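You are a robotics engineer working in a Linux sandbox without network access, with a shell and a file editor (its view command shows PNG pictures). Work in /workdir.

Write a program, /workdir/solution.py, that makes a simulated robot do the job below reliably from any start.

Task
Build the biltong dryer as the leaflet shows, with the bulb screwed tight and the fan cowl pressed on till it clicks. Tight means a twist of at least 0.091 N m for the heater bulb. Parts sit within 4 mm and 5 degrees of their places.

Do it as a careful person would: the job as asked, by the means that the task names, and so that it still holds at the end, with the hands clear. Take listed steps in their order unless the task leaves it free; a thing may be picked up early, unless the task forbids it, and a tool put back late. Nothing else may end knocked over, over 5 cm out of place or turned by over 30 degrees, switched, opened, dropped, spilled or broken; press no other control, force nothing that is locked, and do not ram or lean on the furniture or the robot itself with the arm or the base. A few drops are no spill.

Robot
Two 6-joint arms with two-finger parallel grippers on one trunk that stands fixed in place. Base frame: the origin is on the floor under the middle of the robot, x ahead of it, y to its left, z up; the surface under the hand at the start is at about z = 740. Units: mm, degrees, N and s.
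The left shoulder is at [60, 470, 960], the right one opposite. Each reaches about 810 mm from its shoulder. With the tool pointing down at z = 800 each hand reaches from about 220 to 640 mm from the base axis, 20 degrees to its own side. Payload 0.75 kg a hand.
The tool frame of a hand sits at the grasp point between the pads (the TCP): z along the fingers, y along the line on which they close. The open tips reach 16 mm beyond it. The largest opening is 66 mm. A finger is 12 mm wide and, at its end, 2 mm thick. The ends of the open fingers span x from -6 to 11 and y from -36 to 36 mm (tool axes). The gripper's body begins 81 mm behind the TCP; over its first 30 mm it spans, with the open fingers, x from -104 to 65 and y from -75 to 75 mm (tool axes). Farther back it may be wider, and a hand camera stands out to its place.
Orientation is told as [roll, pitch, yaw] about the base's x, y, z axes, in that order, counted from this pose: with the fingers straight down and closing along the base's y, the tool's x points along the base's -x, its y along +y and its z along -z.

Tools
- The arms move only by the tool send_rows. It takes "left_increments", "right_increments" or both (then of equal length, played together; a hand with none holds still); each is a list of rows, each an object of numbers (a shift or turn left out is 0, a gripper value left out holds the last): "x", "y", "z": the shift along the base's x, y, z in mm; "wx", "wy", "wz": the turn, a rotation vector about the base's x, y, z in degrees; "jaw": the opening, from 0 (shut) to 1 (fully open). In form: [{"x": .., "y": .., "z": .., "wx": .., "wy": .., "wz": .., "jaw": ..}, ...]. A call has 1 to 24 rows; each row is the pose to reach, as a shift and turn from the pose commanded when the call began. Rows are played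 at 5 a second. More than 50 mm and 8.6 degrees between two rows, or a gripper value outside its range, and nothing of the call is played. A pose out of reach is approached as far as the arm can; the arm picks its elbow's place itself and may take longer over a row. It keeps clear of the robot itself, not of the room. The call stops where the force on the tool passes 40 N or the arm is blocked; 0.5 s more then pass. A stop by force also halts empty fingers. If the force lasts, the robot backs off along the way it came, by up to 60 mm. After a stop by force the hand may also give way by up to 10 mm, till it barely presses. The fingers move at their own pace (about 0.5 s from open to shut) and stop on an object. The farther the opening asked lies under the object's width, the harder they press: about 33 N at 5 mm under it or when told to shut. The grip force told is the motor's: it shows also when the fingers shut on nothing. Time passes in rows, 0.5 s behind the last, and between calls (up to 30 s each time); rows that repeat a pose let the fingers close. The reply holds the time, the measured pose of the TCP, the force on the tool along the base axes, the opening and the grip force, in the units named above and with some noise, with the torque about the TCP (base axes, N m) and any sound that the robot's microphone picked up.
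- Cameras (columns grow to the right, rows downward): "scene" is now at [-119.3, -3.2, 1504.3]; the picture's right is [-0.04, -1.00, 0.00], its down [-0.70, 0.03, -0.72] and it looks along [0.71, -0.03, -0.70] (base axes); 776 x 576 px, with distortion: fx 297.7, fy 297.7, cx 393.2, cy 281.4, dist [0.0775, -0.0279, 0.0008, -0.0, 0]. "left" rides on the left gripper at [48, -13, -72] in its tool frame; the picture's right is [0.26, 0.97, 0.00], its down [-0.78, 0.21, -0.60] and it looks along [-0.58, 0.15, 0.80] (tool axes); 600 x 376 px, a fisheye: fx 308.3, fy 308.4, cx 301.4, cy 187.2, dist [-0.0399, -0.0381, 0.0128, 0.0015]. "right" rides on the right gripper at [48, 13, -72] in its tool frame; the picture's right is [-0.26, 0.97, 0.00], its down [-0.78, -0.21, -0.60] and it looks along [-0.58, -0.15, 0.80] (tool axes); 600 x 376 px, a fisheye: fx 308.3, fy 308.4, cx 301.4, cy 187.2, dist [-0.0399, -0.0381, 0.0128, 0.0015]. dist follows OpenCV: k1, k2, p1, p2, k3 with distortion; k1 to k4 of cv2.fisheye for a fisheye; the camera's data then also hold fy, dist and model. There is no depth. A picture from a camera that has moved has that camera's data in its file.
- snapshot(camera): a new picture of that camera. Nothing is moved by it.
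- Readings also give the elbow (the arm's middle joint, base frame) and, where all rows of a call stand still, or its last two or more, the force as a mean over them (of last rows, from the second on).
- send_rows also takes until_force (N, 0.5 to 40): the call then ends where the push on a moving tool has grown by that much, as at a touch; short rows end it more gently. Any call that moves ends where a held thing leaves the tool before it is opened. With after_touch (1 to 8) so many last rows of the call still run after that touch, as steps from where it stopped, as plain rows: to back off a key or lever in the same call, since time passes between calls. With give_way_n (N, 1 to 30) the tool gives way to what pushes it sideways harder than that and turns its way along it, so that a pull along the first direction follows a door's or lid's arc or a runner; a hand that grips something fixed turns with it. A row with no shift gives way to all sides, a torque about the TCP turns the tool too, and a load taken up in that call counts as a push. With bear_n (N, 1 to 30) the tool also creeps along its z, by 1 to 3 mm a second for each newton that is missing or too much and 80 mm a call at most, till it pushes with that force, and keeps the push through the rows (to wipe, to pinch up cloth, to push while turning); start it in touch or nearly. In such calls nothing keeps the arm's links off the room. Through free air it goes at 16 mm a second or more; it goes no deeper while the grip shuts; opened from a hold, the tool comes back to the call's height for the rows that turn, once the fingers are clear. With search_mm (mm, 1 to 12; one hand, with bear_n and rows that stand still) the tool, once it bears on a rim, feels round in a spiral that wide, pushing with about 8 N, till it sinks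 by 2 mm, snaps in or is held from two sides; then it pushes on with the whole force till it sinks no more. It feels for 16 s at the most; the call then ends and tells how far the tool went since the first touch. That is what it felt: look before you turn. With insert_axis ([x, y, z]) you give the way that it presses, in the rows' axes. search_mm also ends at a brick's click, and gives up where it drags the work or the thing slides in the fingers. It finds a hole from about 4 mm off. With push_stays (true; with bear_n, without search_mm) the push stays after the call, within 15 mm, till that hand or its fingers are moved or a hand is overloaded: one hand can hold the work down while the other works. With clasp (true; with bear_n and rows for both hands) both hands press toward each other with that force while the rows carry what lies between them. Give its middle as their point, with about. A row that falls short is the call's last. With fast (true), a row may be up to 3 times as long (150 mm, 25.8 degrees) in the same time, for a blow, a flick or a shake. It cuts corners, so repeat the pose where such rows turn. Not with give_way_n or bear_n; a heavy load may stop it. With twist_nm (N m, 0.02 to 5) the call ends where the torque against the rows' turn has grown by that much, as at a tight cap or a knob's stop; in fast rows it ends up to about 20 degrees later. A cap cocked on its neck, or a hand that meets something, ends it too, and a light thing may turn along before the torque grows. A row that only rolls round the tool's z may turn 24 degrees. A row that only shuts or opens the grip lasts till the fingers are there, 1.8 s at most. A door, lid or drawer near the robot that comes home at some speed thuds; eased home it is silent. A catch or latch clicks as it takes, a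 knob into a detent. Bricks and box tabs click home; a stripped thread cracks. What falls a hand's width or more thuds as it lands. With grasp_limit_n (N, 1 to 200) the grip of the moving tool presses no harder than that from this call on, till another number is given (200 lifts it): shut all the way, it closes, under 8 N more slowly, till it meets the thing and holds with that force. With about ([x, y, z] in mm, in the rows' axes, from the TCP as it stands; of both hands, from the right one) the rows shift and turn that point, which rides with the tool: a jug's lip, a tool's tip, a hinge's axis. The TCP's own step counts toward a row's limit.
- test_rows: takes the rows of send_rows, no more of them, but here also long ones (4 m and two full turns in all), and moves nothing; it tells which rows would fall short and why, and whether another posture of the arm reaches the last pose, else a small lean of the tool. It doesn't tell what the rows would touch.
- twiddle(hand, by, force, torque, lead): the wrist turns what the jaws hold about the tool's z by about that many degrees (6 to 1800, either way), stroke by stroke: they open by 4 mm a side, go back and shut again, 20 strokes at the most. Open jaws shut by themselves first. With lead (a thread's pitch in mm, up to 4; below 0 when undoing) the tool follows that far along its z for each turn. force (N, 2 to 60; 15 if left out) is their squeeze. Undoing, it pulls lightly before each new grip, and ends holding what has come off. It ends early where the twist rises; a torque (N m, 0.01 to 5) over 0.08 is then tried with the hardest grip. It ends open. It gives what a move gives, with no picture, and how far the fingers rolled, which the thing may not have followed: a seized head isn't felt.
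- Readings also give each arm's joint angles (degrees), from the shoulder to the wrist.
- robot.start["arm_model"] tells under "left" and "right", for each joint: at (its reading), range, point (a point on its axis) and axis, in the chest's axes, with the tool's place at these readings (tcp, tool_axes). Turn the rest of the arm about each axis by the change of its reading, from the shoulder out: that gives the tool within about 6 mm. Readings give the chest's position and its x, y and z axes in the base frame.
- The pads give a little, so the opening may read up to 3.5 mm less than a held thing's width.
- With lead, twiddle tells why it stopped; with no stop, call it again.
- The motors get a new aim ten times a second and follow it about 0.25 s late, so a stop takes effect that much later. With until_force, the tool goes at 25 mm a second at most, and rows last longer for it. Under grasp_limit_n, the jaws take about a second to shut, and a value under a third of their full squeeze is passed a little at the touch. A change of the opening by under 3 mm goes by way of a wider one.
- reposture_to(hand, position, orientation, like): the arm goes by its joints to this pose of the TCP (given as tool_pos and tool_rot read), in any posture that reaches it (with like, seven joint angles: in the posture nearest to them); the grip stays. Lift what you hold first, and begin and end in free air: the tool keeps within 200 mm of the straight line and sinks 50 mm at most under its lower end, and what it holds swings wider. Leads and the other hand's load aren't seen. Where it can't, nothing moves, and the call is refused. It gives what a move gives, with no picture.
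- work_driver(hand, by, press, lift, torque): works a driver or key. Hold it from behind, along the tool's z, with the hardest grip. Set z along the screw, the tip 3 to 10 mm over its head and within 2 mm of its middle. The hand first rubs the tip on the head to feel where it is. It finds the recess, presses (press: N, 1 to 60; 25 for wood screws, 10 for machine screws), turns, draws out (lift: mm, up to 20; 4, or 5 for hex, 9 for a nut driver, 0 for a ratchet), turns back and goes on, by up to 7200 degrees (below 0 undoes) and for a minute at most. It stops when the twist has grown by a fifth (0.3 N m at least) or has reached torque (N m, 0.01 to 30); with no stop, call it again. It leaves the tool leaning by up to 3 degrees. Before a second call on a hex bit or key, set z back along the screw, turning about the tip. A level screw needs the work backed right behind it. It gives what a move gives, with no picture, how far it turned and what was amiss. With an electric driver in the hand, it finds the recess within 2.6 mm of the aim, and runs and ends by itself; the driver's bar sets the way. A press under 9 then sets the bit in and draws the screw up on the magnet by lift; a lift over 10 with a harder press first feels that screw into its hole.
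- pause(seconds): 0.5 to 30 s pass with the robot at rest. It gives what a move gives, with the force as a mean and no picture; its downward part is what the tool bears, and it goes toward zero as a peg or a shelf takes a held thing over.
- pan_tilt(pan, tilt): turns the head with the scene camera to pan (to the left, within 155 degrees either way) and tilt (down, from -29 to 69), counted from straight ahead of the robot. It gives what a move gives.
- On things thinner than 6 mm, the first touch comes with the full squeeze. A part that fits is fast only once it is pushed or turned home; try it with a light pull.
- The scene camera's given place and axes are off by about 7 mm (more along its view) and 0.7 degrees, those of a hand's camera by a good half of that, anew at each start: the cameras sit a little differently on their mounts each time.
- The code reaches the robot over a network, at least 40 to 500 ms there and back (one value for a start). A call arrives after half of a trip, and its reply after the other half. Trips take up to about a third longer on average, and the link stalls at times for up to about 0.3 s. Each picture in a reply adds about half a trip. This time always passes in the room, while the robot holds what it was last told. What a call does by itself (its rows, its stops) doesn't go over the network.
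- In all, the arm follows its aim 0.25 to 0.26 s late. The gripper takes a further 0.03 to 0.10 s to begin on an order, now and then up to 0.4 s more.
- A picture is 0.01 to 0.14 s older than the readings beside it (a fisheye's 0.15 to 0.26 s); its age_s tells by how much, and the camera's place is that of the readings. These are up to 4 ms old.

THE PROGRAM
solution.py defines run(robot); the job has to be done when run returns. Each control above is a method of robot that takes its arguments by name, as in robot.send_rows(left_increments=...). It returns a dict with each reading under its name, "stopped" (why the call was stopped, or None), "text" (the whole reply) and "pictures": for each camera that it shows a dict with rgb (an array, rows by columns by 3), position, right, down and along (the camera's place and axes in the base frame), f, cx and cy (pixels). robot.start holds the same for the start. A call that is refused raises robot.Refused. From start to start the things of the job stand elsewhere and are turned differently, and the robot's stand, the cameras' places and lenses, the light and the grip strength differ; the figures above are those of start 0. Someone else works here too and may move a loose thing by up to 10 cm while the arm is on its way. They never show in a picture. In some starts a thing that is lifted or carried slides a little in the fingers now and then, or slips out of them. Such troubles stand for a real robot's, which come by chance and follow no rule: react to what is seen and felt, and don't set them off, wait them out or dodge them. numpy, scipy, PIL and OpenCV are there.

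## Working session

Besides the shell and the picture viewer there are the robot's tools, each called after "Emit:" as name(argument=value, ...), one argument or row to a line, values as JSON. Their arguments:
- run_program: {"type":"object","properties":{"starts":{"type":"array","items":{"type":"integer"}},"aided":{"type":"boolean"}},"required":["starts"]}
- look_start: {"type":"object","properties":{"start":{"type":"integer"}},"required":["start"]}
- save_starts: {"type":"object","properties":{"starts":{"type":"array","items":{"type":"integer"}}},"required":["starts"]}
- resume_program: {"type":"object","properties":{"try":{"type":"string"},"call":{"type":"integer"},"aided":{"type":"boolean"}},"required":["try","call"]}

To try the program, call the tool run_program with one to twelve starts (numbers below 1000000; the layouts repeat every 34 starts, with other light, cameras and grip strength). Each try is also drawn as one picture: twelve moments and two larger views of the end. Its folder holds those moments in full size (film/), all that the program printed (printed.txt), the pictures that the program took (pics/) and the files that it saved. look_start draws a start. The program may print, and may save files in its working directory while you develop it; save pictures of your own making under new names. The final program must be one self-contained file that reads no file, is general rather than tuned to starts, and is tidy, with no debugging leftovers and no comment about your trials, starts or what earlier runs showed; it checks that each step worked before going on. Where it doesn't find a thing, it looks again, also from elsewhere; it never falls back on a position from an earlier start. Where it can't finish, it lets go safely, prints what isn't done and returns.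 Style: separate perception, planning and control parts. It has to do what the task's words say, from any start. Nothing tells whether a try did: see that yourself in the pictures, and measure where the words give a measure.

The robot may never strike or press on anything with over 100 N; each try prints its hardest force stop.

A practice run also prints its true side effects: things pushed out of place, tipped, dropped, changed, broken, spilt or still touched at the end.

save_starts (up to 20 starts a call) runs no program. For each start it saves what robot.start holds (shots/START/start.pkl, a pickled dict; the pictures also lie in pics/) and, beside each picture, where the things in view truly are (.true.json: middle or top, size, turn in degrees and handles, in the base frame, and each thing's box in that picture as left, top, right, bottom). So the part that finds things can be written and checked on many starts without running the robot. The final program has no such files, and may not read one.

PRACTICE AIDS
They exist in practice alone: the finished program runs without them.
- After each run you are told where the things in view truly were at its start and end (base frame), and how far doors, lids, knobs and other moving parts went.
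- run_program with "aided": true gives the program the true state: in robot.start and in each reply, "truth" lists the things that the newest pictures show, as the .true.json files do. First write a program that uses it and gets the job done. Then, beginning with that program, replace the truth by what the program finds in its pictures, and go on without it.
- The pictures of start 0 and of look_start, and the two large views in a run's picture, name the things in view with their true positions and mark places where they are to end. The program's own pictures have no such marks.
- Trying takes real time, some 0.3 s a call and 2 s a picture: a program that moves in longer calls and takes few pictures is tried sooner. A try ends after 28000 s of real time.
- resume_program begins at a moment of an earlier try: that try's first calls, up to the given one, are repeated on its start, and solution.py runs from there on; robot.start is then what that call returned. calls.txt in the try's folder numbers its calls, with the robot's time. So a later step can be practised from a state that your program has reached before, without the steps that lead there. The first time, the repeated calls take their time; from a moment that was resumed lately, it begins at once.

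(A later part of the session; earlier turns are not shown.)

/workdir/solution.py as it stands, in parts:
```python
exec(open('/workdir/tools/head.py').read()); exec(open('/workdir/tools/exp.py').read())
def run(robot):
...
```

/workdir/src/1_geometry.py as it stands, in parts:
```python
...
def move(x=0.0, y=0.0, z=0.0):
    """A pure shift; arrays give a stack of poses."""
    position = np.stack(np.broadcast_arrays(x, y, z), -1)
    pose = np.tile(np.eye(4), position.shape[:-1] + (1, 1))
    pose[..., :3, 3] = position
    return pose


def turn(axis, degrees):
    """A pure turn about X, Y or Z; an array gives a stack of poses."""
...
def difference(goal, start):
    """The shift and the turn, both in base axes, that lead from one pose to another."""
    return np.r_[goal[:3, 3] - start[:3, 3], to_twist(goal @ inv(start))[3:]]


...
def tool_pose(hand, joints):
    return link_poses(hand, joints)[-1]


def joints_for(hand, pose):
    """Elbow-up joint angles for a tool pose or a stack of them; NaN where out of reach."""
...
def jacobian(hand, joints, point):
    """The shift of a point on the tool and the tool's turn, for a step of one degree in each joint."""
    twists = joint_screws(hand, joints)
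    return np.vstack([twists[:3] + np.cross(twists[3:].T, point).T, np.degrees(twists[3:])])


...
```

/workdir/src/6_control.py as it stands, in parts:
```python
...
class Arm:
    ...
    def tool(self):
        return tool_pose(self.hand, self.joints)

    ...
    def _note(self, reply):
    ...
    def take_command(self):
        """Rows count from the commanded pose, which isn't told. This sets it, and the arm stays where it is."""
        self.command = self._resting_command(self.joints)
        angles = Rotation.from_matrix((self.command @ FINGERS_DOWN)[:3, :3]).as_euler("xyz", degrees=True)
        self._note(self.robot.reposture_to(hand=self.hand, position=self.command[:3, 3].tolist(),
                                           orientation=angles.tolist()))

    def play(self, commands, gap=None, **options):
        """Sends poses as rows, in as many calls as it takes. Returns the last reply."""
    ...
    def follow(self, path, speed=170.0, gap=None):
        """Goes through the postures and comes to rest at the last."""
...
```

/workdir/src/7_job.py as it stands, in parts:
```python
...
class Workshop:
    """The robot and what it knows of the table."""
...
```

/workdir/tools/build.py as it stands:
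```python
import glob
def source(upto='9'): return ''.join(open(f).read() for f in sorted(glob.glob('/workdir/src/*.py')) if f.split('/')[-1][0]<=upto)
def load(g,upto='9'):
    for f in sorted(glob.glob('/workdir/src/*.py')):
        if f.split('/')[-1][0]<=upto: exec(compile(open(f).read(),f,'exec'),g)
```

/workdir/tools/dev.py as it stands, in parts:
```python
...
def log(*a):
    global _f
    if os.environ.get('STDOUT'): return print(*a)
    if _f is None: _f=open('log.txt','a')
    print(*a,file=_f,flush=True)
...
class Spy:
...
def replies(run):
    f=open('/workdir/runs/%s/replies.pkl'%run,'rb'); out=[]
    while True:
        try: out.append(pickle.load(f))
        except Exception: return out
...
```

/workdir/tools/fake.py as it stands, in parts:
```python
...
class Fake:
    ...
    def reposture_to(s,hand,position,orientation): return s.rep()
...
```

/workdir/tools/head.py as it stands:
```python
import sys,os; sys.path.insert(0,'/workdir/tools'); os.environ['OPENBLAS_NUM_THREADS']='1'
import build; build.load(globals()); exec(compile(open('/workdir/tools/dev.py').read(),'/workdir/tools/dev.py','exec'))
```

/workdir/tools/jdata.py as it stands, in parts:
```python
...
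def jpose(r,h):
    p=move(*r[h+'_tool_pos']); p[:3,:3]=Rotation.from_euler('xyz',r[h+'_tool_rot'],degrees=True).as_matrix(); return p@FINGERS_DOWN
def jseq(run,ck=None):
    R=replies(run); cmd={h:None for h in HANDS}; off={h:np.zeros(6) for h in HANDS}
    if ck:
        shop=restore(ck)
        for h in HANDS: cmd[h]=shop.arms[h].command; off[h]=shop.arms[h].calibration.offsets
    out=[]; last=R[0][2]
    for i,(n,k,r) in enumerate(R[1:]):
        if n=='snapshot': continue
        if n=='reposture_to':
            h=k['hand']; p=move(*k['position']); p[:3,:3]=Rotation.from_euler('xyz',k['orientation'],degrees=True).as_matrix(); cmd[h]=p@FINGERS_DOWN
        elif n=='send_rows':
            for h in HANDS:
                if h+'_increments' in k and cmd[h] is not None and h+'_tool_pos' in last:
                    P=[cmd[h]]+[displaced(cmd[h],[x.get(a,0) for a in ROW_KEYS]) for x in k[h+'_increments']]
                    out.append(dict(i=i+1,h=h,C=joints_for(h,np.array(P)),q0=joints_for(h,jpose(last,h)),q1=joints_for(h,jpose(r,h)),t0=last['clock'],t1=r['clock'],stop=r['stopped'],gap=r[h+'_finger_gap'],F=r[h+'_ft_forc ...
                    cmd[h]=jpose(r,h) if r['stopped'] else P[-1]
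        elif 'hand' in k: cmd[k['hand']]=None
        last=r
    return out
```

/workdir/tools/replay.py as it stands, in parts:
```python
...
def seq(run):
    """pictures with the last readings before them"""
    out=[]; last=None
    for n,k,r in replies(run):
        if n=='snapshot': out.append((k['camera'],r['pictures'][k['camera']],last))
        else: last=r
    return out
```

```bash
cd /workdir; cat > /tmp/a.py <<'EOF'
exec(open('/workdir/tools/head.py').read()); exec(open('/workdir/tools/jdata.py').read())
R=[r for n,k,r in replies('015_start7') if n=='send_rows'][5:44]
for k in('tool_pos','tool_rot','joint angles','elbow','ft_force','ft_torque','finger_gap'):
    A=np.array([r['right_'+k] for r in R]); print(k,A.mean(0),np.round(np.diff(A,axis=0).std(0)/2**.5,3).tolist())
Q=np.array([joints_for('right',jpose(r,'right')) for r in R]); print(Q.mean(0),np.round(np.diff(Q,axis=0).std(0)/2**.5,3).tolist())
for r in R[:12]: print(r['right_tool_pos'],r['right_tool_rot'],r['right_joint angles'])
n,k,r=[x for x in replies('015_start7') if x[0]=='snapshot'][0]; print(r['pictures']['left']['right'].tolist(),r['pictures']['left']['position'].tolist())
EOF
STDOUT=1 python /tmp/a.py
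```

```text
tool_pos [ 283.18 -448.8  1068.83] [0.019, 0.026, 0.019]
tool_rot [-2.1   1.1   3.01] [0.011, 0.0, 0.011]
joint angles [  7.2  -24.7    0.   112.6   -2.01  93.39   4.04] [0.0, 0.0, 0.0, 0.0, 0.011, 0.011, 0.011]
elbow [ -11.4 -480.4 1258.3] [0.0, 0.0, 0.0]
ft_force [ 0.23  0.03 -0.23] [0.573, 0.497, 0.509]
ft_torque [-0.02 -0.02  0.02] [0.016, 0.018, 0.025]
finger_gap 65.80000000000003 0.0
[  7.22 -24.72 112.62  -2.02  93.35   4.1 ] [0.012, 0.003, 0.003, 0.011, 0.005, 0.016]
[283.4, -448.8, 1068.6] [-2.2, 1.1, 3.1] [7.2, -24.7, 0.0, 112.6, -2.1, 93.3, 4.0]
[283.4, -448.8, 1068.6] [-2.1, 1.1, 3.1] [7.2, -24.7, 0.0, 112.6, -2.1, 93.3, 4.0]
[283.4, -448.9, 1068.6] [-2.1, 1.1, 3.1] [7.2, -24.7, 0.0, 112.6, -2.1, 93.4, 4.0]
[283.3, -448.9, 1068.7] [-2.1, 1.1, 3.0] [7.2, -24.7, 0.0, 112.6, -2.0, 93.4, 4.0]
[283.3, -448.9, 1068.7] [-2.1, 1.1, 3.0] [7.2, -24.7, 0.0, 112.6, -2.0, 93.4, 4.0]
[283.3, -448.8, 1068.8] [-2.1, 1.1, 3.0] [7.2, -24.7, 0.0, 112.6, -2.0, 93.4, 4.0]
[283.2, -448.8, 1068.8] [-2.1, 1.1, 3.0] [7.2, -24.7, 0.0, 112.6, -2.0, 93.4, 4.0]
[283.2, -448.8, 1068.8] [-2.1, 1.1, 3.0] [7.2, -24.7, 0.0, 112.6, -2.0, 93.4, 4.0]
[283.2, -448.8, 1068.8] [-2.1, 1.1, 3.0] [7.2, -24.7, 0.0, 112.6, -2.0, 93.4, 4.0]
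[283.2, -448.8, 1068.8] [-2.1, 1.1, 3.0] [7.2, -24.7, 0.0, 112.6, -2.0, 93.4, 4.0]
[283.2, -448.8, 1068.8] [-2.1, 1.1, 3.0] [7.2, -24.7, 0.0, 112.6, -2.0, 93.4, 4.0]
[283.2, -448.8, 1068.8] [-2.1, 1.1, 3.0] [7.2, -24.7, 0.0, 112.6, -2.0, 93.4, 4.0]
[-0.8332, -0.5365, 0.1336] [455.2, -4.9, 918.0]
```

```bash
cd /workdir; cat > solution.py <<'EOF'
exec(open('/workdir/tools/head.py').read()); exec(open('/workdir/tools/exp.py').read())
def run(robot):
    shop=Workshop(Spy(robot)); arm=shop.arms['left']
    for a in shop.arms.values(): a.take_command()
    arm.follow([arm.joints,joints_for('left',move(420,120,1010)@FINGERS_DOWN@turn(Y,15))])
    def show(tag): log('Q',tag,arm.reading-joints_for('left',arm.command),difference(arm.tool,arm.command))
    for n in (1,3,8):
        for i in range(12): arm.play([arm.command]*n); show('const%d'%n)
    for i in range(6): arm._note(shop.robot.pause(seconds=1)); show('pause')
    q=joints_for('left',arm.command)
    for j,amp,n in ((0,.5,10),(2,1.5,12),(1,2.2,12),(4,1,10)):
        for s in np.r_[np.linspace(0,amp,n+1)[1:],np.linspace(amp,-amp*.5,n+1)[1:],0]:
            arm.play([tool_pose('left',q+np.eye(6)[j]*s)]); log('R',j,round(s,2),arm.reading-q)
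EOF
```

```text
(no output)
```

Emit:
run_program(
  starts=[0],
  aided=true,
)

```text
start 0: the program ran to its end; ended at 138 s after 137 calls; force stops 0; side effects: none; picture: runs/016_start0/film.png
truly, at the start (base frame, mm): dryer base middle [495.0, 11.0, 765.0], turned -88.0 degrees; corner post middle [585.0, -200.0, 845.0], turned -90.0 degrees; corner post middle [585.0, -260.0, 845.0], turned -90.0 degrees; corner post middle [585.0, -320.0, 845.0], turned -90.0 degrees; corner post middle [585.0, -380.0, 845.0], turned -90.0 degrees; notched pane middle [649.0, 240.0, 837.0], turned -80.0 degrees; mesh panel middle [571.0, 226.0, 837.0], turned -80.0 degrees; notched pane middle [689.0, 247.0, 837.0], turned -80.0 degrees; mesh panel middle [610.0, 233.0, 837.0], turned -80.0 degrees; hanging rod middle [648.0, -123.0, 745.0], turned 85.0 degrees; hanging rod middle [524.0, -183.0, 745.0], turned 92.0 degrees; hanging rod middle [368.0, -274.0, 745.0], turned 105.0 degrees; bulb shield middle [416.0, -459.0, 773.0], turned -170.0 degrees; drip dish middle [335.0, -81.0, 749.0], turned -174.0 degrees; drip dish middle [331.0, -333.0, 749.0], turned -14.0 degrees; dryer lid middle [387.0, 274.0, 754.0], turned -95.0 degrees
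truly, at the end (base frame, mm): dryer base middle [495.0, 11.0, 765.0], turned -88.0 degrees; corner post middle [585.0, -200.0, 845.0], turned -90.0 degrees; corner post middle [585.0, -260.0, 845.0], turned -90.0 degrees; corner post middle [585.0, -320.0, 845.0], turned -90.0 degrees; corner post middle [585.0, -380.0, 845.0], turned -90.0 degrees; notched pane middle [649.0, 240.0, 837.0], turned -80.0 degrees; mesh panel middle [571.0, 226.0, 837.0], turned -80.0 degrees; notched pane middle [689.0, 247.0, 837.0], turned -80.0 degrees; mesh panel middle [610.0, 233.0, 837.0], turned -80.0 degrees; hanging rod middle [648.0, -123.0, 745.0], turned 85.0 degrees; hanging rod middle [524.0, -183.0, 745.0], turned 92.0 degrees; hanging rod middle [368.0, -274.0, 745.0], turned 105.0 degrees; bulb shield middle [416.0, -459.0, 773.0], turned -170.0 degrees; drip dish middle [335.0, -81.0, 749.0], turned -174.0 degrees; drip dish middle [331.0, -333.0, 749.0], turned -14.0 degrees; dryer lid middle [387.0, 274.0, 754.0], turned -95.0 degrees
```

```bash
cd /workdir; grep -E "^(Q|R)" runs/016_start0/log.txt | tr -s ' '
```

```text
Q const1 [ 0. 1.05 1.08 -0.19 -0.45 -0.13] [ 0.52 0.18 -14.36 1.19 1.17 -0. ]
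Q const1 [ 0. 1.06 1.04 -0.19 -0.42 -0.12] [ 0.52 0.18 -14.26 1.19 1.17 -0. ]
Q const1 [-0.01 1.09 0.98 -0.19 -0.39 -0.12] [ 0.62 0.18 -14.26 1.19 1.17 -0. ]
Q const1 [-0.01 1.06 1.03 -0.19 -0.42 -0.14] [ 0.62 0.28 -14.26 1.19 1.17 -0. ]
Q const1 [-0.01 1.06 1.03 -0.19 -0.42 -0.14] [ 0.62 0.28 -14.26 1.19 1.17 -0. ]
Q const1 [-0.02 1.03 1.09 -0.2 -0.44 -0.15] [ 0.62 0.38 -14.26 1.19 1.17 -0. ]
Q const1 [-0.02 1.04 1.05 -0.19 -0.41 -0.15] [ 0.62 0.38 -14.16 1.19 1.17 -0. ]
Q const1 [-0.02 1.04 1.05 -0.19 -0.41 -0.15] [ 0.62 0.38 -14.16 1.19 1.17 -0. ]
Q const1 [-0.02 1.04 1.05 -0.19 -0.41 -0.15] [ 0.62 0.38 -14.16 1.19 1.17 -0. ]
Q const1 [-0.03 1.01 1.1 -0.2 -0.43 -0.16] [ 0.62 0.48 -14.16 1.19 1.17 -0. ]
Q const1 [-0.03 1.02 1.07 -0.19 -0.41 -0.15] [ 0.62 0.48 -14.06 1.19 1.17 -0. ]
Q const1 [-0.03 1.02 1.07 -0.19 -0.41 -0.15] [ 0.62 0.48 -14.06 1.19 1.17 -0. ]
Q const3 [-0.04 1.03 1.06 -0.2 -0.4 -0.17] [ 0.72 0.58 -14.06 1.19 1.17 -0. ]
Q const3 [-0.04 1.04 1.02 -0.2 -0.37 -0.16] [ 0.72 0.58 -13.96 1.19 1.17 -0. ]
Q const3 [-0.04 1.04 1.02 -0.2 -0.37 -0.16] [ 0.72 0.58 -13.96 1.19 1.17 -0. ]
Q const3 [-0.06 1. 1.05 -0.2 -0.36 -0.18] [ 0.72 0.78 -13.76 1.19 1.17 -0. ]
Q const3 [-0.06 1.01 1.01 -0.2 -0.34 -0.17] [ 0.72 0.78 -13.66 1.19 1.17 -0. ]
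Q const3 [-0.06 1.01 1.01 -0.2 -0.34 -0.17] [ 0.72 0.78 -13.66 1.19 1.17 -0. ]
Q const3 [-0.06 1.01 1.01 -0.2 -0.34 -0.17] [ 0.72 0.78 -13.66 1.19 1.17 -0. ]
Q const3 [-0.07 0.99 1.03 -0.2 -0.33 -0.18] [ 0.72 0.88 -13.56 1.19 1.17 -0. ]
Q const3 [-0.05 0.89 1.2 -0.27 -0.48 -0.2 ] [ 0.72 0.88 -13.56 1.19 1.07 -0. ]
Q const3 [-0.05 0.9 1.17 -0.27 -0.45 -0.19] [ 0.72 0.88 -13.46 1.19 1.07 -0. ]
Q const3 [-0.05 0.93 1.11 -0.27 -0.42 -0.2 ] [ 0.82 0.88 -13.46 1.19 1.07 -0. ]
Q const3 [-0.05 0.93 1.11 -0.27 -0.42 -0.2 ] [ 0.82 0.88 -13.46 1.19 1.07 -0. ]
Q const8 [-0.06 0.91 1.12 -0.27 -0.42 -0.2 ] [ 0.82 0.98 -13.36 1.19 1.07 -0. ]
Q const8 [-0.06 0.92 1.08 -0.27 -0.39 -0.2 ] [ 0.82 0.98 -13.26 1.19 1.07 -0. ]
Q const8 [-0.06 0.92 1.08 -0.27 -0.39 -0.2 ] [ 0.82 0.98 -13.26 1.19 1.07 -0. ]
Q const8 [-0.05 0.95 1.03 -0.27 -0.37 -0.18] [ 0.82 0.88 -13.26 1.19 1.07 -0. ]
Q const8 [-0.06 0.92 1.08 -0.27 -0.39 -0.2 ] [ 0.82 0.98 -13.26 1.19 1.07 -0. ]
Q const8 [-0.06 0.93 1.05 -0.27 -0.36 -0.19] [ 0.82 0.98 -13.16 1.19 1.07 -0. ]
Q const8 [-0.06 0.93 1.05 -0.27 -0.36 -0.19] [ 0.82 0.98 -13.16 1.19 1.07 -0. ]
Q const8 [-0.06 0.94 1.01 -0.26 -0.33 -0.19] [ 0.82 0.98 -13.06 1.19 1.07 -0. ]
Q const8 [-0.06 0.94 1.01 -0.26 -0.33 -0.19] [ 0.82 0.98 -13.06 1.19 1.07 -0. ]
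Q const8 [-0.06 0.95 0.97 -0.26 -0.31 -0.18] [ 0.82 0.98 -12.96 1.19 1.07 -0. ]
Q const8 [-0.06 0.95 0.97 -0.26 -0.31 -0.18] [ 0.82 0.98 -12.96 1.19 1.07 -0. ]
Q const8 [-0.06 0.95 0.97 -0.26 -0.31 -0.18] [ 0.82 0.98 -12.96 1.19 1.07 -0. ]
Q pause [-0.07 0.93 0.99 -0.26 -0.3 -0.19] [ 0.82 1.08 -12.86 1.19 1.07 -0. ]
Q pause [-0.07 0.93 0.99 -0.26 -0.3 -0.19] [ 0.82 1.08 -12.86 1.19 1.07 -0. ]
Q pause [-0.07 0.93 0.99 -0.26 -0.3 -0.19] [ 0.82 1.08 -12.86 1.19 1.07 -0. ]
Q pause [-0.07 0.93 0.99 -0.26 -0.3 -0.19] [ 0.82 1.08 -12.86 1.19 1.07 -0. ]
Q pause [-0.07 0.94 0.95 -0.26 -0.28 -0.18] [ 0.82 1.08 -12.76 1.19 1.07 -0. ]
Q pause [-0.05 0.83 1.13 -0.34 -0.42 -0.2 ] [ 0.82 1.08 -12.76 1.19 0.97 -0. ]
R 0 0.05 [-0.05 0.83 1.13 -0.34 -0.42 -0.2 ]
R 0 0.1 [-0.01 0.89 1.24 -0.25 -0.54 -0.06]
R 0 0.15 [ 0.03 0.87 1.51 -0.2 -0.7 -0.15]
R 0 0.2 [ 0.06 0.86 1.52 -0.2 -0.71 -0.12]
R 0 0.25 [ 0.09 0.85 1.53 -0.25 -0.66 -0.01]
R 0 0.3 [ 0.14 0.81 1.58 -0.24 -0.68 0.04]
R 0 0.35 [ 0.16 0.85 1.46 -0.23 -0.61 0.08]
R 0 0.4 [ 0.25 0.83 0.13 -0.23 0.26 0.09]
R 0 0.45 [ 0.27 0.86 0.09 -0.23 0.27 0.12]
R 0 0.5 [ 0.31 0.93 -0.14 -0.23 0.44 0.09]
R 0 0.42 [ 0.3 0.9 -0.09 -0.23 0.41 0.07]
R 0 0.35 [ 0.3 0.9 -0.09 -0.23 0.41 0.07]
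R 0 0.28 [ 0.3 0.89 -0.05 -0.23 0.39 0.07]
R 0 0.2 [ 0.3 0.88 -0.01 -0.24 0.36 0.06]
R 0 0.12 [ 0.32 0.84 0.39 -0.25 -0.28 0.01]
R 0 0.05 [ 0.23 0.94 0.25 -0.19 -0.16 -0.04]
R 0 -0.03 [ 0.19 1.09 -0.06 -0.27 0.08 -0.09]
R 0 -0.1 [ 0.11 1. 0.1 -0.21 -0.05 -0.15]
R 0 -0.17 [-0.13 0.87 0.32 0.04 -0.09 0.08]
R 0 -0.25 [-0.23 0.82 0.39 0.04 -0.11 0.08]
R 0 0.0 [-0.11 0.89 0.27 -0.18 0.01 0.02]
R 2 0.12 [-0.1 0.94 0.17 -0.21 0.09 -0.16]
R 2 0.25 [-0.1 0.93 0.21 -0.22 0.06 -0.17]
R 2 0.38 [-0.11 0.98 -0.18 -0.27 0.46 -0.15]
R 2 0.5 [-0.1 1.03 0.52 -0.22 0.05 -0.04]
R 2 0.62 [-0.06 1.05 0.54 -0.3 0.06 -0.05]
R 2 0.75 [-0.09 1.06 1.19 -0.27 -0.24 -0.07]
R 2 0.88 [-0.1 0.9 1.54 0. -0.25 -0.1 ]
R 2 1.0 [-0.1 0.91 1.5 0. -0.23 -0.1 ]
R 2 1.12 [-0.12 0.97 2.38 0.03 -0.68 -0.08]
R 2 1.25 [-0.13 0.93 2.39 0.03 -0.51 -0.08]
R 2 1.38 [-0.13 0.93 2.39 0.03 -0.51 -0.08]
R 2 1.5 [-0.11 1.12 2.06 0.04 -0.24 -0.04]
R 2 1.31 [-0.11 1.12 2.09 0.04 -0.26 -0.04]
R 2 1.12 [-0.14 1. 2.03 0.02 -0.21 -0.14]
R 2 0.94 [-0.15 0.98 1.85 -0.16 -0.39 -0.09]
R 2 0.75 [-0.12 1.02 1.79 -0.23 -0.3 -0.09]
R 2 0.56 [-0.15 1.05 1.05 -0.12 0.21 -0.05]
R 2 0.38 [-0.11 1.01 1.44 -0.2 -0.64 -0.1 ]
R 2 0.19 [-0.11 1. 1.5 -0.19 -0.71 -0. ]
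R 2 0.0 [-0.12 1.01 0.68 -0.16 -0.16 -0.06]
R 2 -0.19 [-0.12 1.11 0.02 -0.13 0.28 -0.06]
R 2 -0.38 [-0.14 1.08 -0.66 -0.08 0.42 -0.03]
R 2 -0.56 [-0.1 1.1 -0.69 -0.15 0.35 -0.03]
R 2 -0.75 [-0.1 1.13 -0.77 -0.14 0.4 -0.02]
R 2 0.0 [-0.08 1.03 0.1 -0.19 0.06 -0.04]
R 1 0.18 [-0.09 1.13 0.66 -0.14 -0.28 0.05]
R 1 0.37 [-0.07 1.04 1.45 -0.19 -0.83 -0.06]
R 1 0.55 [-0.07 1.04 1.45 -0.19 -0.83 -0.06]
R 1 0.73 [-0.11 1.11 1.18 -0.1 -0.3 0.06]
R 1 0.92 [-0.12 1.14 1.02 -0.11 -0.28 -0.02]
R 1 1.1 [-0.09 1.18 1.27 -0.1 -0.73 0.06]
R 1 1.28 [-0.11 1.38 1.31 -0.02 -0.35 -0.17]
R 1 1.47 [-0.1 1.64 0.97 -0.02 -0.14 -0.15]
R 1 1.65 [-0.07 1.83 0.99 -0.04 -0.21 -0.16]
R 1 1.83 [-0.1 1.93 1.11 -0.04 -0.29 -0.12]
R 1 2.02 [-0.09 2.17 0.95 -0.05 -0.24 -0.14]
R 1 2.2 [-0.11 2.35 0.95 0. -0.19 -0.17]
R 1 1.93 [-0.12 2.51 0.6 0.01 -0. -0.14]
R 1 1.65 [-0.1 2.59 0.29 -0.04 0.14 -0.1 ]
R 1 1.38 [-0.08 2.89 -0.96 -0.07 0.76 -0.12]
R 1 1.1 [-0.09 2.83 -0.86 -0.05 0.55 -0.03]
R 1 0.83 [-0.08 2.79 -0.75 -0.05 0.49 -0.04]
R 1 0.55 [-0.08 2.56 -0.03 -0.23 0.12 -0.1 ]
R 1 0.27 [-0.08 2.7 -0.12 -0.16 0.15 -0.08]
R 1 0.0 [-0.06 2.4 1.25 -0.12 -0.73 -0.03]
R 1 -0.27 [-0.06 2.24 1.23 -0.13 -0.39 -0.11]
R 1 -0.55 [-0.08 2.27 0.4 -0.03 0.22 -0.14]
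R 1 -0.83 [-0.06 2.17 0.35 -0.09 0.16 -0.12]
R 1 -1.1 [-0.07 1.33 1.03 0.01 -0.59 -0.15]
R 1 0.0 [-0.05 1.32 1.03 -0.2 -0.53 -0.12]
R 4 0.1 [-0.05 1.32 1.03 -0.2 -0.53 -0.12]
R 4 0.2 [-0.04 1.35 0.23 -0.22 0.29 0.01]
R 4 0.3 [-0.03 1.38 0.17 -0.22 0.31 0.02]
R 4 0.4 [-0.06 1.29 0.32 -0.15 0.19 0.01]
R 4 0.5 [-0.03 1.38 0.17 -0.22 0.31 0.02]
R 4 0.6 [-0.03 1.34 0.27 -0.22 0.26 0.02]
R 4 0.7 [-0.07 1.2 1.1 -0.13 0.28 -0.01]
R 4 0.8 [-0.07 1.19 0.62 -0.16 0.55 0.06]
R 4 0.9 [-0.07 1.2 0.58 -0.16 0.58 0.07]
R 4 1.0 [-0.08 1.15 0.67 -0.13 0.51 -0.13]
R 4 0.85 [-0.07 1.12 0.7 -0.12 0.5 -0.12]
R 4 0.7 [-0.08 1.11 0.67 -0.12 0.54 -0.12]
R 4 0.55 [-0.09 1.2 -0.15 -0.13 0.9 -0.01]
R 4 0.4 [-0.08 1.28 -0.31 -0.12 0.98 0.01]
R 4 0.25 [-0.08 1.31 -0.36 -0.12 1.01 0.02]
R 4 0.1 [-0.07 1.32 -0.63 -0.11 1. -0.02]
R 4 -0.05 [-0.04 1.4 -1.04 -0.14 0.68 0.05]
R 4 -0.2 [-0.02 1.33 -0.96 -0.21 0.58 0.03]
R 4 -0.35 [-0.03 1.5 -1.03 -0.13 0.15 0.04]
R 4 -0.5 [-0.03 1.49 -0.99 -0.14 0.12 0.03]
R 4 0.0 [-0.03 1.26 -0.09 -0.18 -0.15 -0. ]
```

```bash
cd /workdir; cat > /tmp/a.py <<'EOF'
exec(open('/workdir/tools/head.py').read()); exec(open('/workdir/tools/jdata.py').read())
S=jseq('016_start0'); print(S[5]['q1'])
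for s in S[35:98]:
    q=s['q1']; T=tool_pose('left',q); J=jacobian('left',q,T[:3,3]); tau=np.degrees(J[:3].T@np.array(s['F']))/1000
    print(s['i'],'c-q',s['C'][-1]-q,'tauF',tau[:3],'tauT',(J[3:].T@np.array(s['T'])),'err',difference(T,tool_pose('left',s['C'][-1])))
EOF
STDOUT=1 python /tmp/a.py | tr -s ' '
```

```text
[ 40.36 42.13 35.8 10.42 112.91 43.44]
38 c-q [ 0.06 -0.95 -0.97 0.26 0.31 0.18] tauF [0.25 0.27 0.07] tauT [-0.04 0.04 0.04 0.01 0.03 0.04] err [ 0.82 0.98 -12.96 1.19 1.07 -0. ]
39 c-q [ 0.06 -0.95 -0.97 0.26 0.31 0.18] tauF [ 0.48 0.07 -0.32] tauT [ 0. -0.01 -0.01 0.02 -0.01 -0.01] err [ 0.82 0.98 -12.96 1.19 1.07 -0. ]
46 c-q [ 0.1 -0.83 -1.13 0.34 0.42 0.2 ] tauF [0.31 1.96 2.6 ] tauT [-0.02 -0.23 -0.23 0.01 -0.23 -0.02] err [ 1.12 1.4 -12.76 1.19 0.97 0.05]
47 c-q [ 0.11 -0.89 -1.24 0.25 0.54 0.06] tauF [-0.8 -3.55 -5.13] tauT [ 0.07 0.35 0.35 0.02 0.35 -0.01] err [ 1.13 1.11 -13.76 1.19 1.07 0.2 ]
48 c-q [ 0.12 -0.87 -1.51 0.2 0.7 0.15] tauF [-1.48 -3.22 -5.14] tauT [ 0.11 0.39 0.39 0.04 0.4 -0.04] err [ 1.04 1.12 -14.86 1.19 1.17 0.15]
49 c-q [ 0.14 -0.86 -1.52 0.2 0.71 0.12] tauF [-0.55 -1.6 -2.97] tauT [ 0.07 0.13 0.13 -0.01 0.14 -0.04] err [ 1.14 1.24 -14.86 1.19 1.17 0.2 ]
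50 c-q [ 0.16 -0.85 -1.53 0.25 0.66 0.01] tauF [1.08 3.74 5.02] tauT [-0.05 -0.39 -0.39 -0.01 -0.39 -0.02] err [ 1.25 1.65 -14.76 1.29 1.17 0.32]
51 c-q [ 0.16 -0.81 -1.58 0.24 0.68 -0.04] tauF [0.36 3.8 5.48] tauT [ 0. -0.23 -0.23 -0. -0.23 -0.04] err [ 1.16 1.66 -14.66 1.29 1.17 0.37]
52 c-q [ 0.19 -0.85 -1.46 0.23 0.61 -0.08] tauF [0.41 4.02 5.2 ] tauT [ 0.01 -0.25 -0.25 0.01 -0.25 -0.05] err [ 1.36 1.77 -14.46 1.29 1.17 0.42]
53 c-q [ 0.15 -0.83 -0.13 0.23 -0.26 -0.09] tauF [0.73 4.05 6.58] tauT [-0.08 -0.35 -0.35 -0.08 -0.36 0.03] err [ 1.27 1.68 -7.86 1. 0.77 0.25]
54 c-q [ 0.18 -0.86 -0.09 0.23 -0.27 -0.12] tauF [0.49 2.01 4.31] tauT [-0.04 -0.16 -0.16 -0.08 -0.16 0.03] err [ 1.48 1.79 -7.86 1. 0.77 0.3 ]
55 c-q [ 0.19 -0.93 0.14 0.23 -0.44 -0.09] tauF [0.56 4.18 6.91] tauT [-0.05 -0.39 -0.39 -0.04 -0.39 -0.01] err [ 1.59 1.91 -7.36 1. 0.77 0.25]
56 c-q [ 0.12 -0.9 0.09 0.23 -0.41 -0.07] tauF [0.91 3.96 6.72] tauT [-0.09 -0.37 -0.37 -0.07 -0.37 0.04] err [ 1.12 1.54 -7.36 1. 0.77 0.17]
57 c-q [ 0.05 -0.9 0.09 0.23 -0.41 -0.07] tauF [-0.36 -1.56 -0.78] tauT [ 0.02 0.15 0.15 -0.05 0.16 0.02] err [ 0.66 1.07 -7.36 1. 0.77 0.1 ]
58 c-q [-0.03 -0.89 0.05 0.23 -0.39 -0.07] tauF [ 0.32 -0.17 0.88] tauT [-0.03 0.02 0.02 -0.03 0.01 0.04] err [ 0.2 0.6 -7.46 1. 0.77 0.03]
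59 c-q [-0.1 -0.88 0.01 0.24 -0.36 -0.06] tauF [ 0.47 -0.02 0.96] tauT [-0.02 0.04 0.04 -0.06 0.04 0.04] err [-0.26 0.14 -7.56 1. 0.77 -0.05]
60 c-q [-0.19 -0.84 -0.39 0.25 0.28 -0.01] tauF [-0.42 -3.19 -4.15] tauT [ 0.07 0.39 0.39 0.04 0.4 -0.01] err [ 0.08 -1.33 -9.36 0.8 0.57 -0.08]
61 c-q [-0.18 -0.94 -0.25 0.19 0.16 0.04] tauF [-0.03 0.11 0.86] tauT [-0.02 -0.05 -0.05 0.05 -0.06 -0. ] err [ 0.02 -1.4 -9.56 0.8 0.67 -0.15]
62 c-q [-0.21 -1.09 0.06 0.27 -0.08 0.09] tauF [0.22 1.29 2.19] tauT [-0.05 -0.21 -0.21 0.03 -0.22 0.01] err [ 0.07 -1.37 -9.36 0.9 0.67 -0.25]
63 c-q [-0.21 -1. -0.1 0.21 0.05 0.15] tauF [0.91 2.99 4.45] tauT [-0.15 -0.36 -0.36 0. -0.38 0.08] err [-0.09 -1.54 -9.36 0.8 0.67 -0.3 ]
64 c-q [-0.04 -0.87 -0.32 -0.04 0.09 -0.08] tauF [0.07 0.87 1.89] tauT [-0.01 -0.08 -0.08 -0.16 -0.08 0.03] err [ 0.05 -0.72 -9.06 0.7 0.88 0.05]
65 c-q [-0.02 -0.82 -0.39 -0.04 0.11 -0.08] tauF [0.53 1.45 2.79] tauT [-0.04 -0.17 -0.17 -0.11 -0.17 0.03] err [ 0.1 -0.49 -8.96 0.7 0.88 0.07]
66 c-q [ 0.11 -0.89 -0.27 0.18 -0.01 -0.02] tauF [1.11 2.76 4.66] tauT [-0.12 -0.41 -0.41 0.03 -0.42 0.04] err [ 1.32 0.88 -9.06 0.9 0.78 0.17]
67 c-q [ 0.1 -0.94 -0.05 0.21 -0.09 0.16] tauF [-0.05 -0.79 -0.15] tauT [ 0.01 0.11 0.11 0.08 0.11 -0.01] err [ 1.52 0.71 -8.5 0.82 0.68 -0.03]
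68 c-q [ 0.1 -0.93 0.04 0.22 -0.06 0.17] tauF [ 0.13 -0.32 0.03] tauT [ 0.01 0.1 0.1 0.1 0.1 -0.01] err [ 1.72 0.54 -8.04 0.74 0.58 -0.03]
69 c-q [ 0.11 -0.98 0.55 0.27 -0.46 0.15] tauF [0.8 2.57 5.47] tauT [-0.02 -0.23 -0.23 0.01 -0.23 -0.02] err [ 1.83 0.97 -5.98 0.75 0.49 -0.05]
70 c-q [ 0.1 -1.03 -0.02 0.22 -0.05 0.04] tauF [-1.07 -3.48 -4.24] tauT [ 0.08 0.36 0.36 0.02 0.37 -0.02] err [ 1.73 0.59 -9.11 0.86 0.69 0.1 ]
71 c-q [ 0.06 -1.05 0.08 0.3 -0.06 0.05] tauF [-0.68 -3.31 -4.24] tauT [0.04 0.38 0.38 0.02 0.38 0.02] err [ 1.83 0.42 -8.95 0.88 0.6 0.07]
72 c-q [ 0.09 -1.06 -0.44 0.27 0.24 0.07] tauF [-0.55 -3.49 -4.85] tauT [0.05 0.4 0.4 0.03 0.4 0.01] err [ 1.74 0.55 -11.49 0.99 0.8 0.12]
73 c-q [ 0.1 -0.9 -0.66 -0. 0.25 0.1 ] tauF [0.42 3.3 4.88] tauT [-0.09 -0.43 -0.43 -0.1 -0.43 0.03] err [ 0.75 0.37 -10.93 0.81 1.01 0.04]
74 c-q [ 0.1 -0.91 -0.5 -0. 0.23 0.1 ] tauF [0.19 0.23 0.63] tauT [-0.05 0.01 0.01 -0.12 0.01 0.07] err [ 0.96 0.19 -10.27 0.73 0.91 0.04]
75 c-q [ 0.12 -0.97 -1.25 -0.03 0.68 0.08] tauF [-0.15 -3.17 -5.24] tauT [ 0.01 0.35 0.35 -0.04 0.35 0.06] err [ 0.86 0.32 -14.42 0.94 1.22 0.16]
76 c-q [ 0.13 -0.93 -1.14 -0.03 0.51 0.08] tauF [0.38 3.18 4.82] tauT [-0.04 -0.37 -0.37 -0.07 -0.37 -0.01] err [ 0.67 0.64 -13.46 0.96 1.22 0.14]
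77 c-q [ 0.13 -0.93 -1.01 -0.03 0.51 0.08] tauF [-0.34 -3.09 -4.92] tauT [ 0.06 0.36 0.36 -0.04 0.36 0.01] err [ 0.88 0.46 -12.9 0.88 1.13 0.14]
78 c-q [ 0.11 -1.12 -0.56 -0.04 0.24 0.04] tauF [-0.39 -2.61 -4.44] tauT [0.02 0.35 0.35 0.01 0.35 0.04] err [ 1. 0.18 -12.34 0.89 1.13 0.11]
79 c-q [ 0.11 -1.12 -0.78 -0.04 0.26 0.04] tauF [-0.22 -3.28 -4.54] tauT [ 0.03 0.32 0.32 -0.04 0.32 0.03] err [ 0.68 0.45 -13.28 1.01 1.27 0.11]
80 c-q [ 0.14 -1. -0.9 -0.02 0.21 0.14] tauF [1.01 4.03 5.95] tauT [-0.09 -0.41 -0.41 -0.07 -0.42 0.03] err [ 0.46 1.02 -12.82 1.04 1.32 0.04]
81 c-q [ 0.15 -0.98 -0.92 0.16 0.39 0.09] tauF [-0.62 -2.28 -3.45] tauT [ 0.07 0.35 0.35 0.09 0.36 -0.02] err [ 1.35 1.08 -12.95 1.06 1.06 0.17]
82 c-q [ 0.12 -1.02 -1.04 0.23 0.3 0.09] tauF [0.34 3.35 4.71] tauT [-0.04 -0.4 -0.4 0.06 -0.4 -0.04] err [ 0.94 1.45 -13.79 1.28 1.2 0.14]
83 c-q [ 0.15 -1.05 -0.48 0.12 -0.21 0.05] tauF [1.22 4. 6.3 ] tauT [-0.05 -0.42 -0.42 0.02 -0.43 -0.03] err [ 0.63 1.71 -11.23 1.21 1.25 0.09]
84 c-q [ 0.11 -1.01 -1.06 0.2 0.64 0.1 ] tauF [-1.49 -3.31 -5.1 ] tauT [ 0.03 0.37 0.37 -0.04 0.37 0.04] err [ 1.63 0.47 -14.08 1.04 0.99 0.17]
85 c-q [ 0.11 -1. -1.32 0.19 0.71 0. ] tauF [-0.1 -0.45 -1.65] tauT [-0.03 0.05 0.05 -0.08 0.05 0.05] err [ 1.32 0.63 -15.12 1.16 1.13 0.27]
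86 c-q [ 0.12 -1.01 -0.68 0.16 0.16 0.06] tauF [0.91 3.95 6.36] tauT [-0.05 -0.4 -0.4 -0.11 -0.4 0. ] err [ 1.12 0.98 -12.06 1.09 1.08 0.12]
87 c-q [ 0.12 -1.11 -0.2 0.13 -0.28 0.06] tauF [0.65 2.7 5.08] tauT [-0.07 -0.23 -0.23 -0.11 -0.24 0.05] err [ 0.92 1.24 -10.51 1.12 1.12 0.05]
88 c-q [ 0.14 -1.08 0.28 0.08 -0.42 0.03] tauF [-0.01 -1.68 -1.3 ] tauT [ 0.05 0.29 0.29 -0.05 0.29 0.01] err [ 1.32 0.89 -7.96 0.85 0.86 0.05]
89 c-q [ 0.1 -1.1 0.12 0.15 -0.35 0.03] tauF [-0.69 -2.78 -3.17] tauT [ 0.06 0.29 0.29 -0.02 0.3 -0. ] err [ 1.23 0.84 -9.01 0.97 0.9 0.05]
90 c-q [ 0.1 -1.13 0.02 0.14 -0.4 0.02] tauF [0.49 1.44 2.83] tauT [-0.01 0.06 0.06 -0.03 0.06 0.02] err [ 0.93 1.09 -9.65 1.09 1.05 0.05]
91 c-q [ 0.08 -1.03 -0.1 0.19 -0.06 0.04] tauF [-0.47 -3.61 -4.42] tauT [ 0.09 0.37 0.37 0.06 0.38 -0.03] err [ 1.42 0.48 -9.46 0.9 0.78 0.07]
92 c-q [ 0.09 -0.94 -0.66 0.14 0.28 -0.05] tauF [-0.7 -3.45 -4.86] tauT [ 0.06 0.36 0.36 0.05 0.36 -0.01] err [ 1.16 0.52 -11.46 0.97 0.94 0.22]
93 c-q [ 0.07 -0.67 -1.45 0.19 0.83 0.06] tauF [0.24 1.59 1.8 ] tauT [-0.04 -0.24 -0.24 -0.05 -0.24 0.01] err [ 0.9 0.55 -12.96 0.95 0.9 0.2 ]
94 c-q [ 0.07 -0.49 -1.45 0.19 0.83 0.06] tauF [0.5 0.61 1.07] tauT [-0.01 -0.02 -0.02 -0.03 -0.02 0.01] err [ 0.75 0.68 -11.36 0.83 0.76 0.2 ]
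95 c-q [ 0.11 -0.38 -1.18 0.1 0.3 -0.06] tauF [0.81 3.31 5.97] tauT [-0.05 -0.42 -0.42 0.05 -0.42 -0.03] err [-0.1 1.71 -8.86 0.9 0.92 0.24]
96 c-q [ 0.12 -0.22 -1.02 0.11 0.28 0.02] tauF [0.86 3.99 7.39] tauT [-0.06 -0.39 -0.39 0.03 -0.4 -0.02] err [ 0.06 1.63 -6.75 0.69 0.68 0.17]
97 c-q [ 0.09 -0.08 -1.27 0.1 0.73 -0.06] tauF [-0.08 -3.56 -3.72] tauT [ 0.09 0.34 0.34 0.02 0.35 -0.03] err [ 0.42 0.85 -6.85 0.47 0.44 0.3 ]
98 c-q [ 0.11 -0.09 -1.31 0.02 0.35 0.17] tauF [1.43 3.34 6.63] tauT [-0.11 -0.36 -0.36 -0.08 -0.37 0.06] err [-0.62 1.76 -6.84 0.65 0.8 0.02]
99 c-q [ 0.1 -0.17 -0.97 0.02 0.14 0.15] tauF [0.63 0.96 3.59] tauT [ 0.1 0.31 0.31 0.02 0.32 -0.04] err [-0.55 1.68 -5.94 0.63 0.76 -0.01]
100 c-q [ 0.07 -0.18 -0.99 0.04 0.21 0.16] tauF [0.66 2.26 5.24] tauT [-0.01 -0.17 -0.17 0.04 -0.17 -0.03] err [-0.58 1.39 -6.13 0.6 0.72 -0.04]
101 c-q [ 0.1 -0.09 -1.11 0.04 0.29 0.12] tauF [0.59 2.48 5.25] tauT [-0.02 -0.1 -0.1 -0.02 -0.1 0.01] err [-0.5 1.59 -5.92 0.58 0.68 0.04]
102 c-q [ 0.09 -0.15 -0.95 0.05 0.24 0.14] tauF [0.88 2.05 4.89] tauT [-0.07 -0.14 -0.14 -0.02 -0.15 0.04] err [-0.32 1.49 -5.72 0.56 0.64 0.01]
103 c-q [ 0.11 -0.15 -0.95 -0. 0.19 0.17] tauF [0.84 2.09 4.9 ] tauT [-0.01 -0.12 -0.12 0.01 -0.12 -0.01] err [-0.44 1.59 -5.61 0.53 0.7 -0.02]
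104 c-q [ 0.12 -0.58 -0.6 -0.01 0. 0.14] tauF [0.91 4.05 7.31] tauT [-0.07 -0.41 -0.41 0.01 -0.42 -0.01] err [ 0.04 1.34 -7.72 0.71 0.91 -0.02]
105 c-q [ 0.1 -0.94 -0.29 0.04 -0.14 0.1 ] tauF [0.43 0.3 1.43] tauT [ 0.04 0.34 0.34 -0.05 0.34 0.03] err [ 0.42 0.99 -9.43 0.89 1.02 -0.02]
106 c-q [ 0.08 -1.51 0.96 0.07 -0.76 0.12] tauF [0.96 3.76 6.75] tauT [-0.07 -0.37 -0.37 -0.09 -0.37 0.02] err [ 1.42 0.22 -8.54 0.88 0.92 -0.16]
```

```bash
cd /workdir; cat > solution.py <<'EOF'
exec(open('/workdir/tools/head.py').read()); exec(open('/workdir/tools/exp.py').read())
def run(robot):
    shop=Workshop(Spy(robot)); arm=shop.arms['left']
    for a in shop.arms.values(): a.take_command()
    arm.follow([arm.joints,joints_for('left',move(420,120,1010)@FINGERS_DOWN@turn(Y,15))])
    q=joints_for('left',arm.command)
    def show(tag):
        r=shop.robot.last; J=jacobian('left',arm.joints,arm.tool[:3,3]); log('Q',tag,r['clock'],arm.reading-q,(np.degrees(J[:3].T@np.array(r['left_ft_force']))/1000)[:3].round(1))
    for d in (.001,.03,.3):
      for n in (1,8):
        for i in range(4): arm.play([move(z=d*(-1)**i)@arm.command]*n); show('tiny%g_%d'%(d,n))
        arm.play([arm.command]); show('zero')
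    for i in range(4): arm.play([arm.command@turn(Z,.1*(-1)**i)]); show('roll')
    for i in range(4): arm.play([arm.command@turn(Y,.05*(-1)**i)]); show('pitch')
    def rp(c):
        arm.command=c; angles=Rotation.from_matrix((c@FINGERS_DOWN)[:3,:3]).as_euler("xyz",degrees=True)
        arm._note(shop.robot.reposture_to(hand='left',position=c[:3,3].tolist(),orientation=angles.tolist()))
    for j,amp,n in ((0,.5,5),(2,1.5,8)):
        for s in np.r_[np.linspace(0,amp,n+1)[1:],np.linspace(amp,-amp*.5,n+1)[1:],0]:
            rp(tool_pose('left',q+np.eye(6)[j]*s)); show('rp%d_%.2f'%(j,s))
EOF
```

```text
(no output)
```

Emit:
run_program(
  starts=[0],
)

```text
start 0: the program ran to its end; ended at 74 s after 69 calls; force stops 0; side effects: none; picture: runs/017_start0/film.png
truly, at the start (base frame, mm): dryer base middle [495.0, 11.0, 765.0], turned -88.0 degrees; corner post middle [585.0, -200.0, 845.0], turned -90.0 degrees; corner post middle [585.0, -260.0, 845.0], turned -90.0 degrees; corner post middle [585.0, -320.0, 845.0], turned -90.0 degrees; corner post middle [585.0, -380.0, 845.0], turned -90.0 degrees; notched pane middle [649.0, 240.0, 837.0], turned -80.0 degrees; mesh panel middle [571.0, 226.0, 837.0], turned -80.0 degrees; notched pane middle [689.0, 247.0, 837.0], turned -80.0 degrees; mesh panel middle [610.0, 233.0, 837.0], turned -80.0 degrees; hanging rod middle [648.0, -123.0, 745.0], turned 85.0 degrees; hanging rod middle [524.0, -183.0, 745.0], turned 92.0 degrees; hanging rod middle [368.0, -274.0, 745.0], turned 105.0 degrees; bulb shield middle [416.0, -459.0, 773.0], turned -170.0 degrees; drip dish middle [335.0, -81.0, 749.0], turned -174.0 degrees; drip dish middle [331.0, -333.0, 749.0], turned -14.0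 degrees; dryer lid middle [387.0, 274.0, 754.0], turned -95.0 degrees
truly, at the end (base frame, mm): dryer base middle [495.0, 11.0, 765.0], turned -88.0 degrees; corner post middle [585.0, -200.0, 845.0], turned -90.0 degrees; corner post middle [585.0, -260.0, 845.0], turned -90.0 degrees; corner post middle [585.0, -320.0, 845.0], turned -90.0 degrees; corner post middle [585.0, -380.0, 845.0], turned -90.0 degrees; notched pane middle [649.0, 240.0, 837.0], turned -80.0 degrees; mesh panel middle [571.0, 226.0, 837.0], turned -80.0 degrees; notched pane middle [689.0, 247.0, 837.0], turned -80.0 degrees; mesh panel middle [610.0, 233.0, 837.0], turned -80.0 degrees; hanging rod middle [648.0, -123.0, 745.0], turned 85.0 degrees; hanging rod middle [524.0, -183.0, 745.0], turned 92.0 degrees; hanging rod middle [368.0, -274.0, 745.0], turned 105.0 degrees; bulb shield middle [416.0, -459.0, 773.0], turned -170.0 degrees; drip dish middle [335.0, -81.0, 749.0], turned -174.0 degrees; drip dish middle [331.0, -333.0, 749.0], turned -14.0 degrees; dryer lid middle [387.0, 274.0, 754.0], turned -95.0 degrees
```

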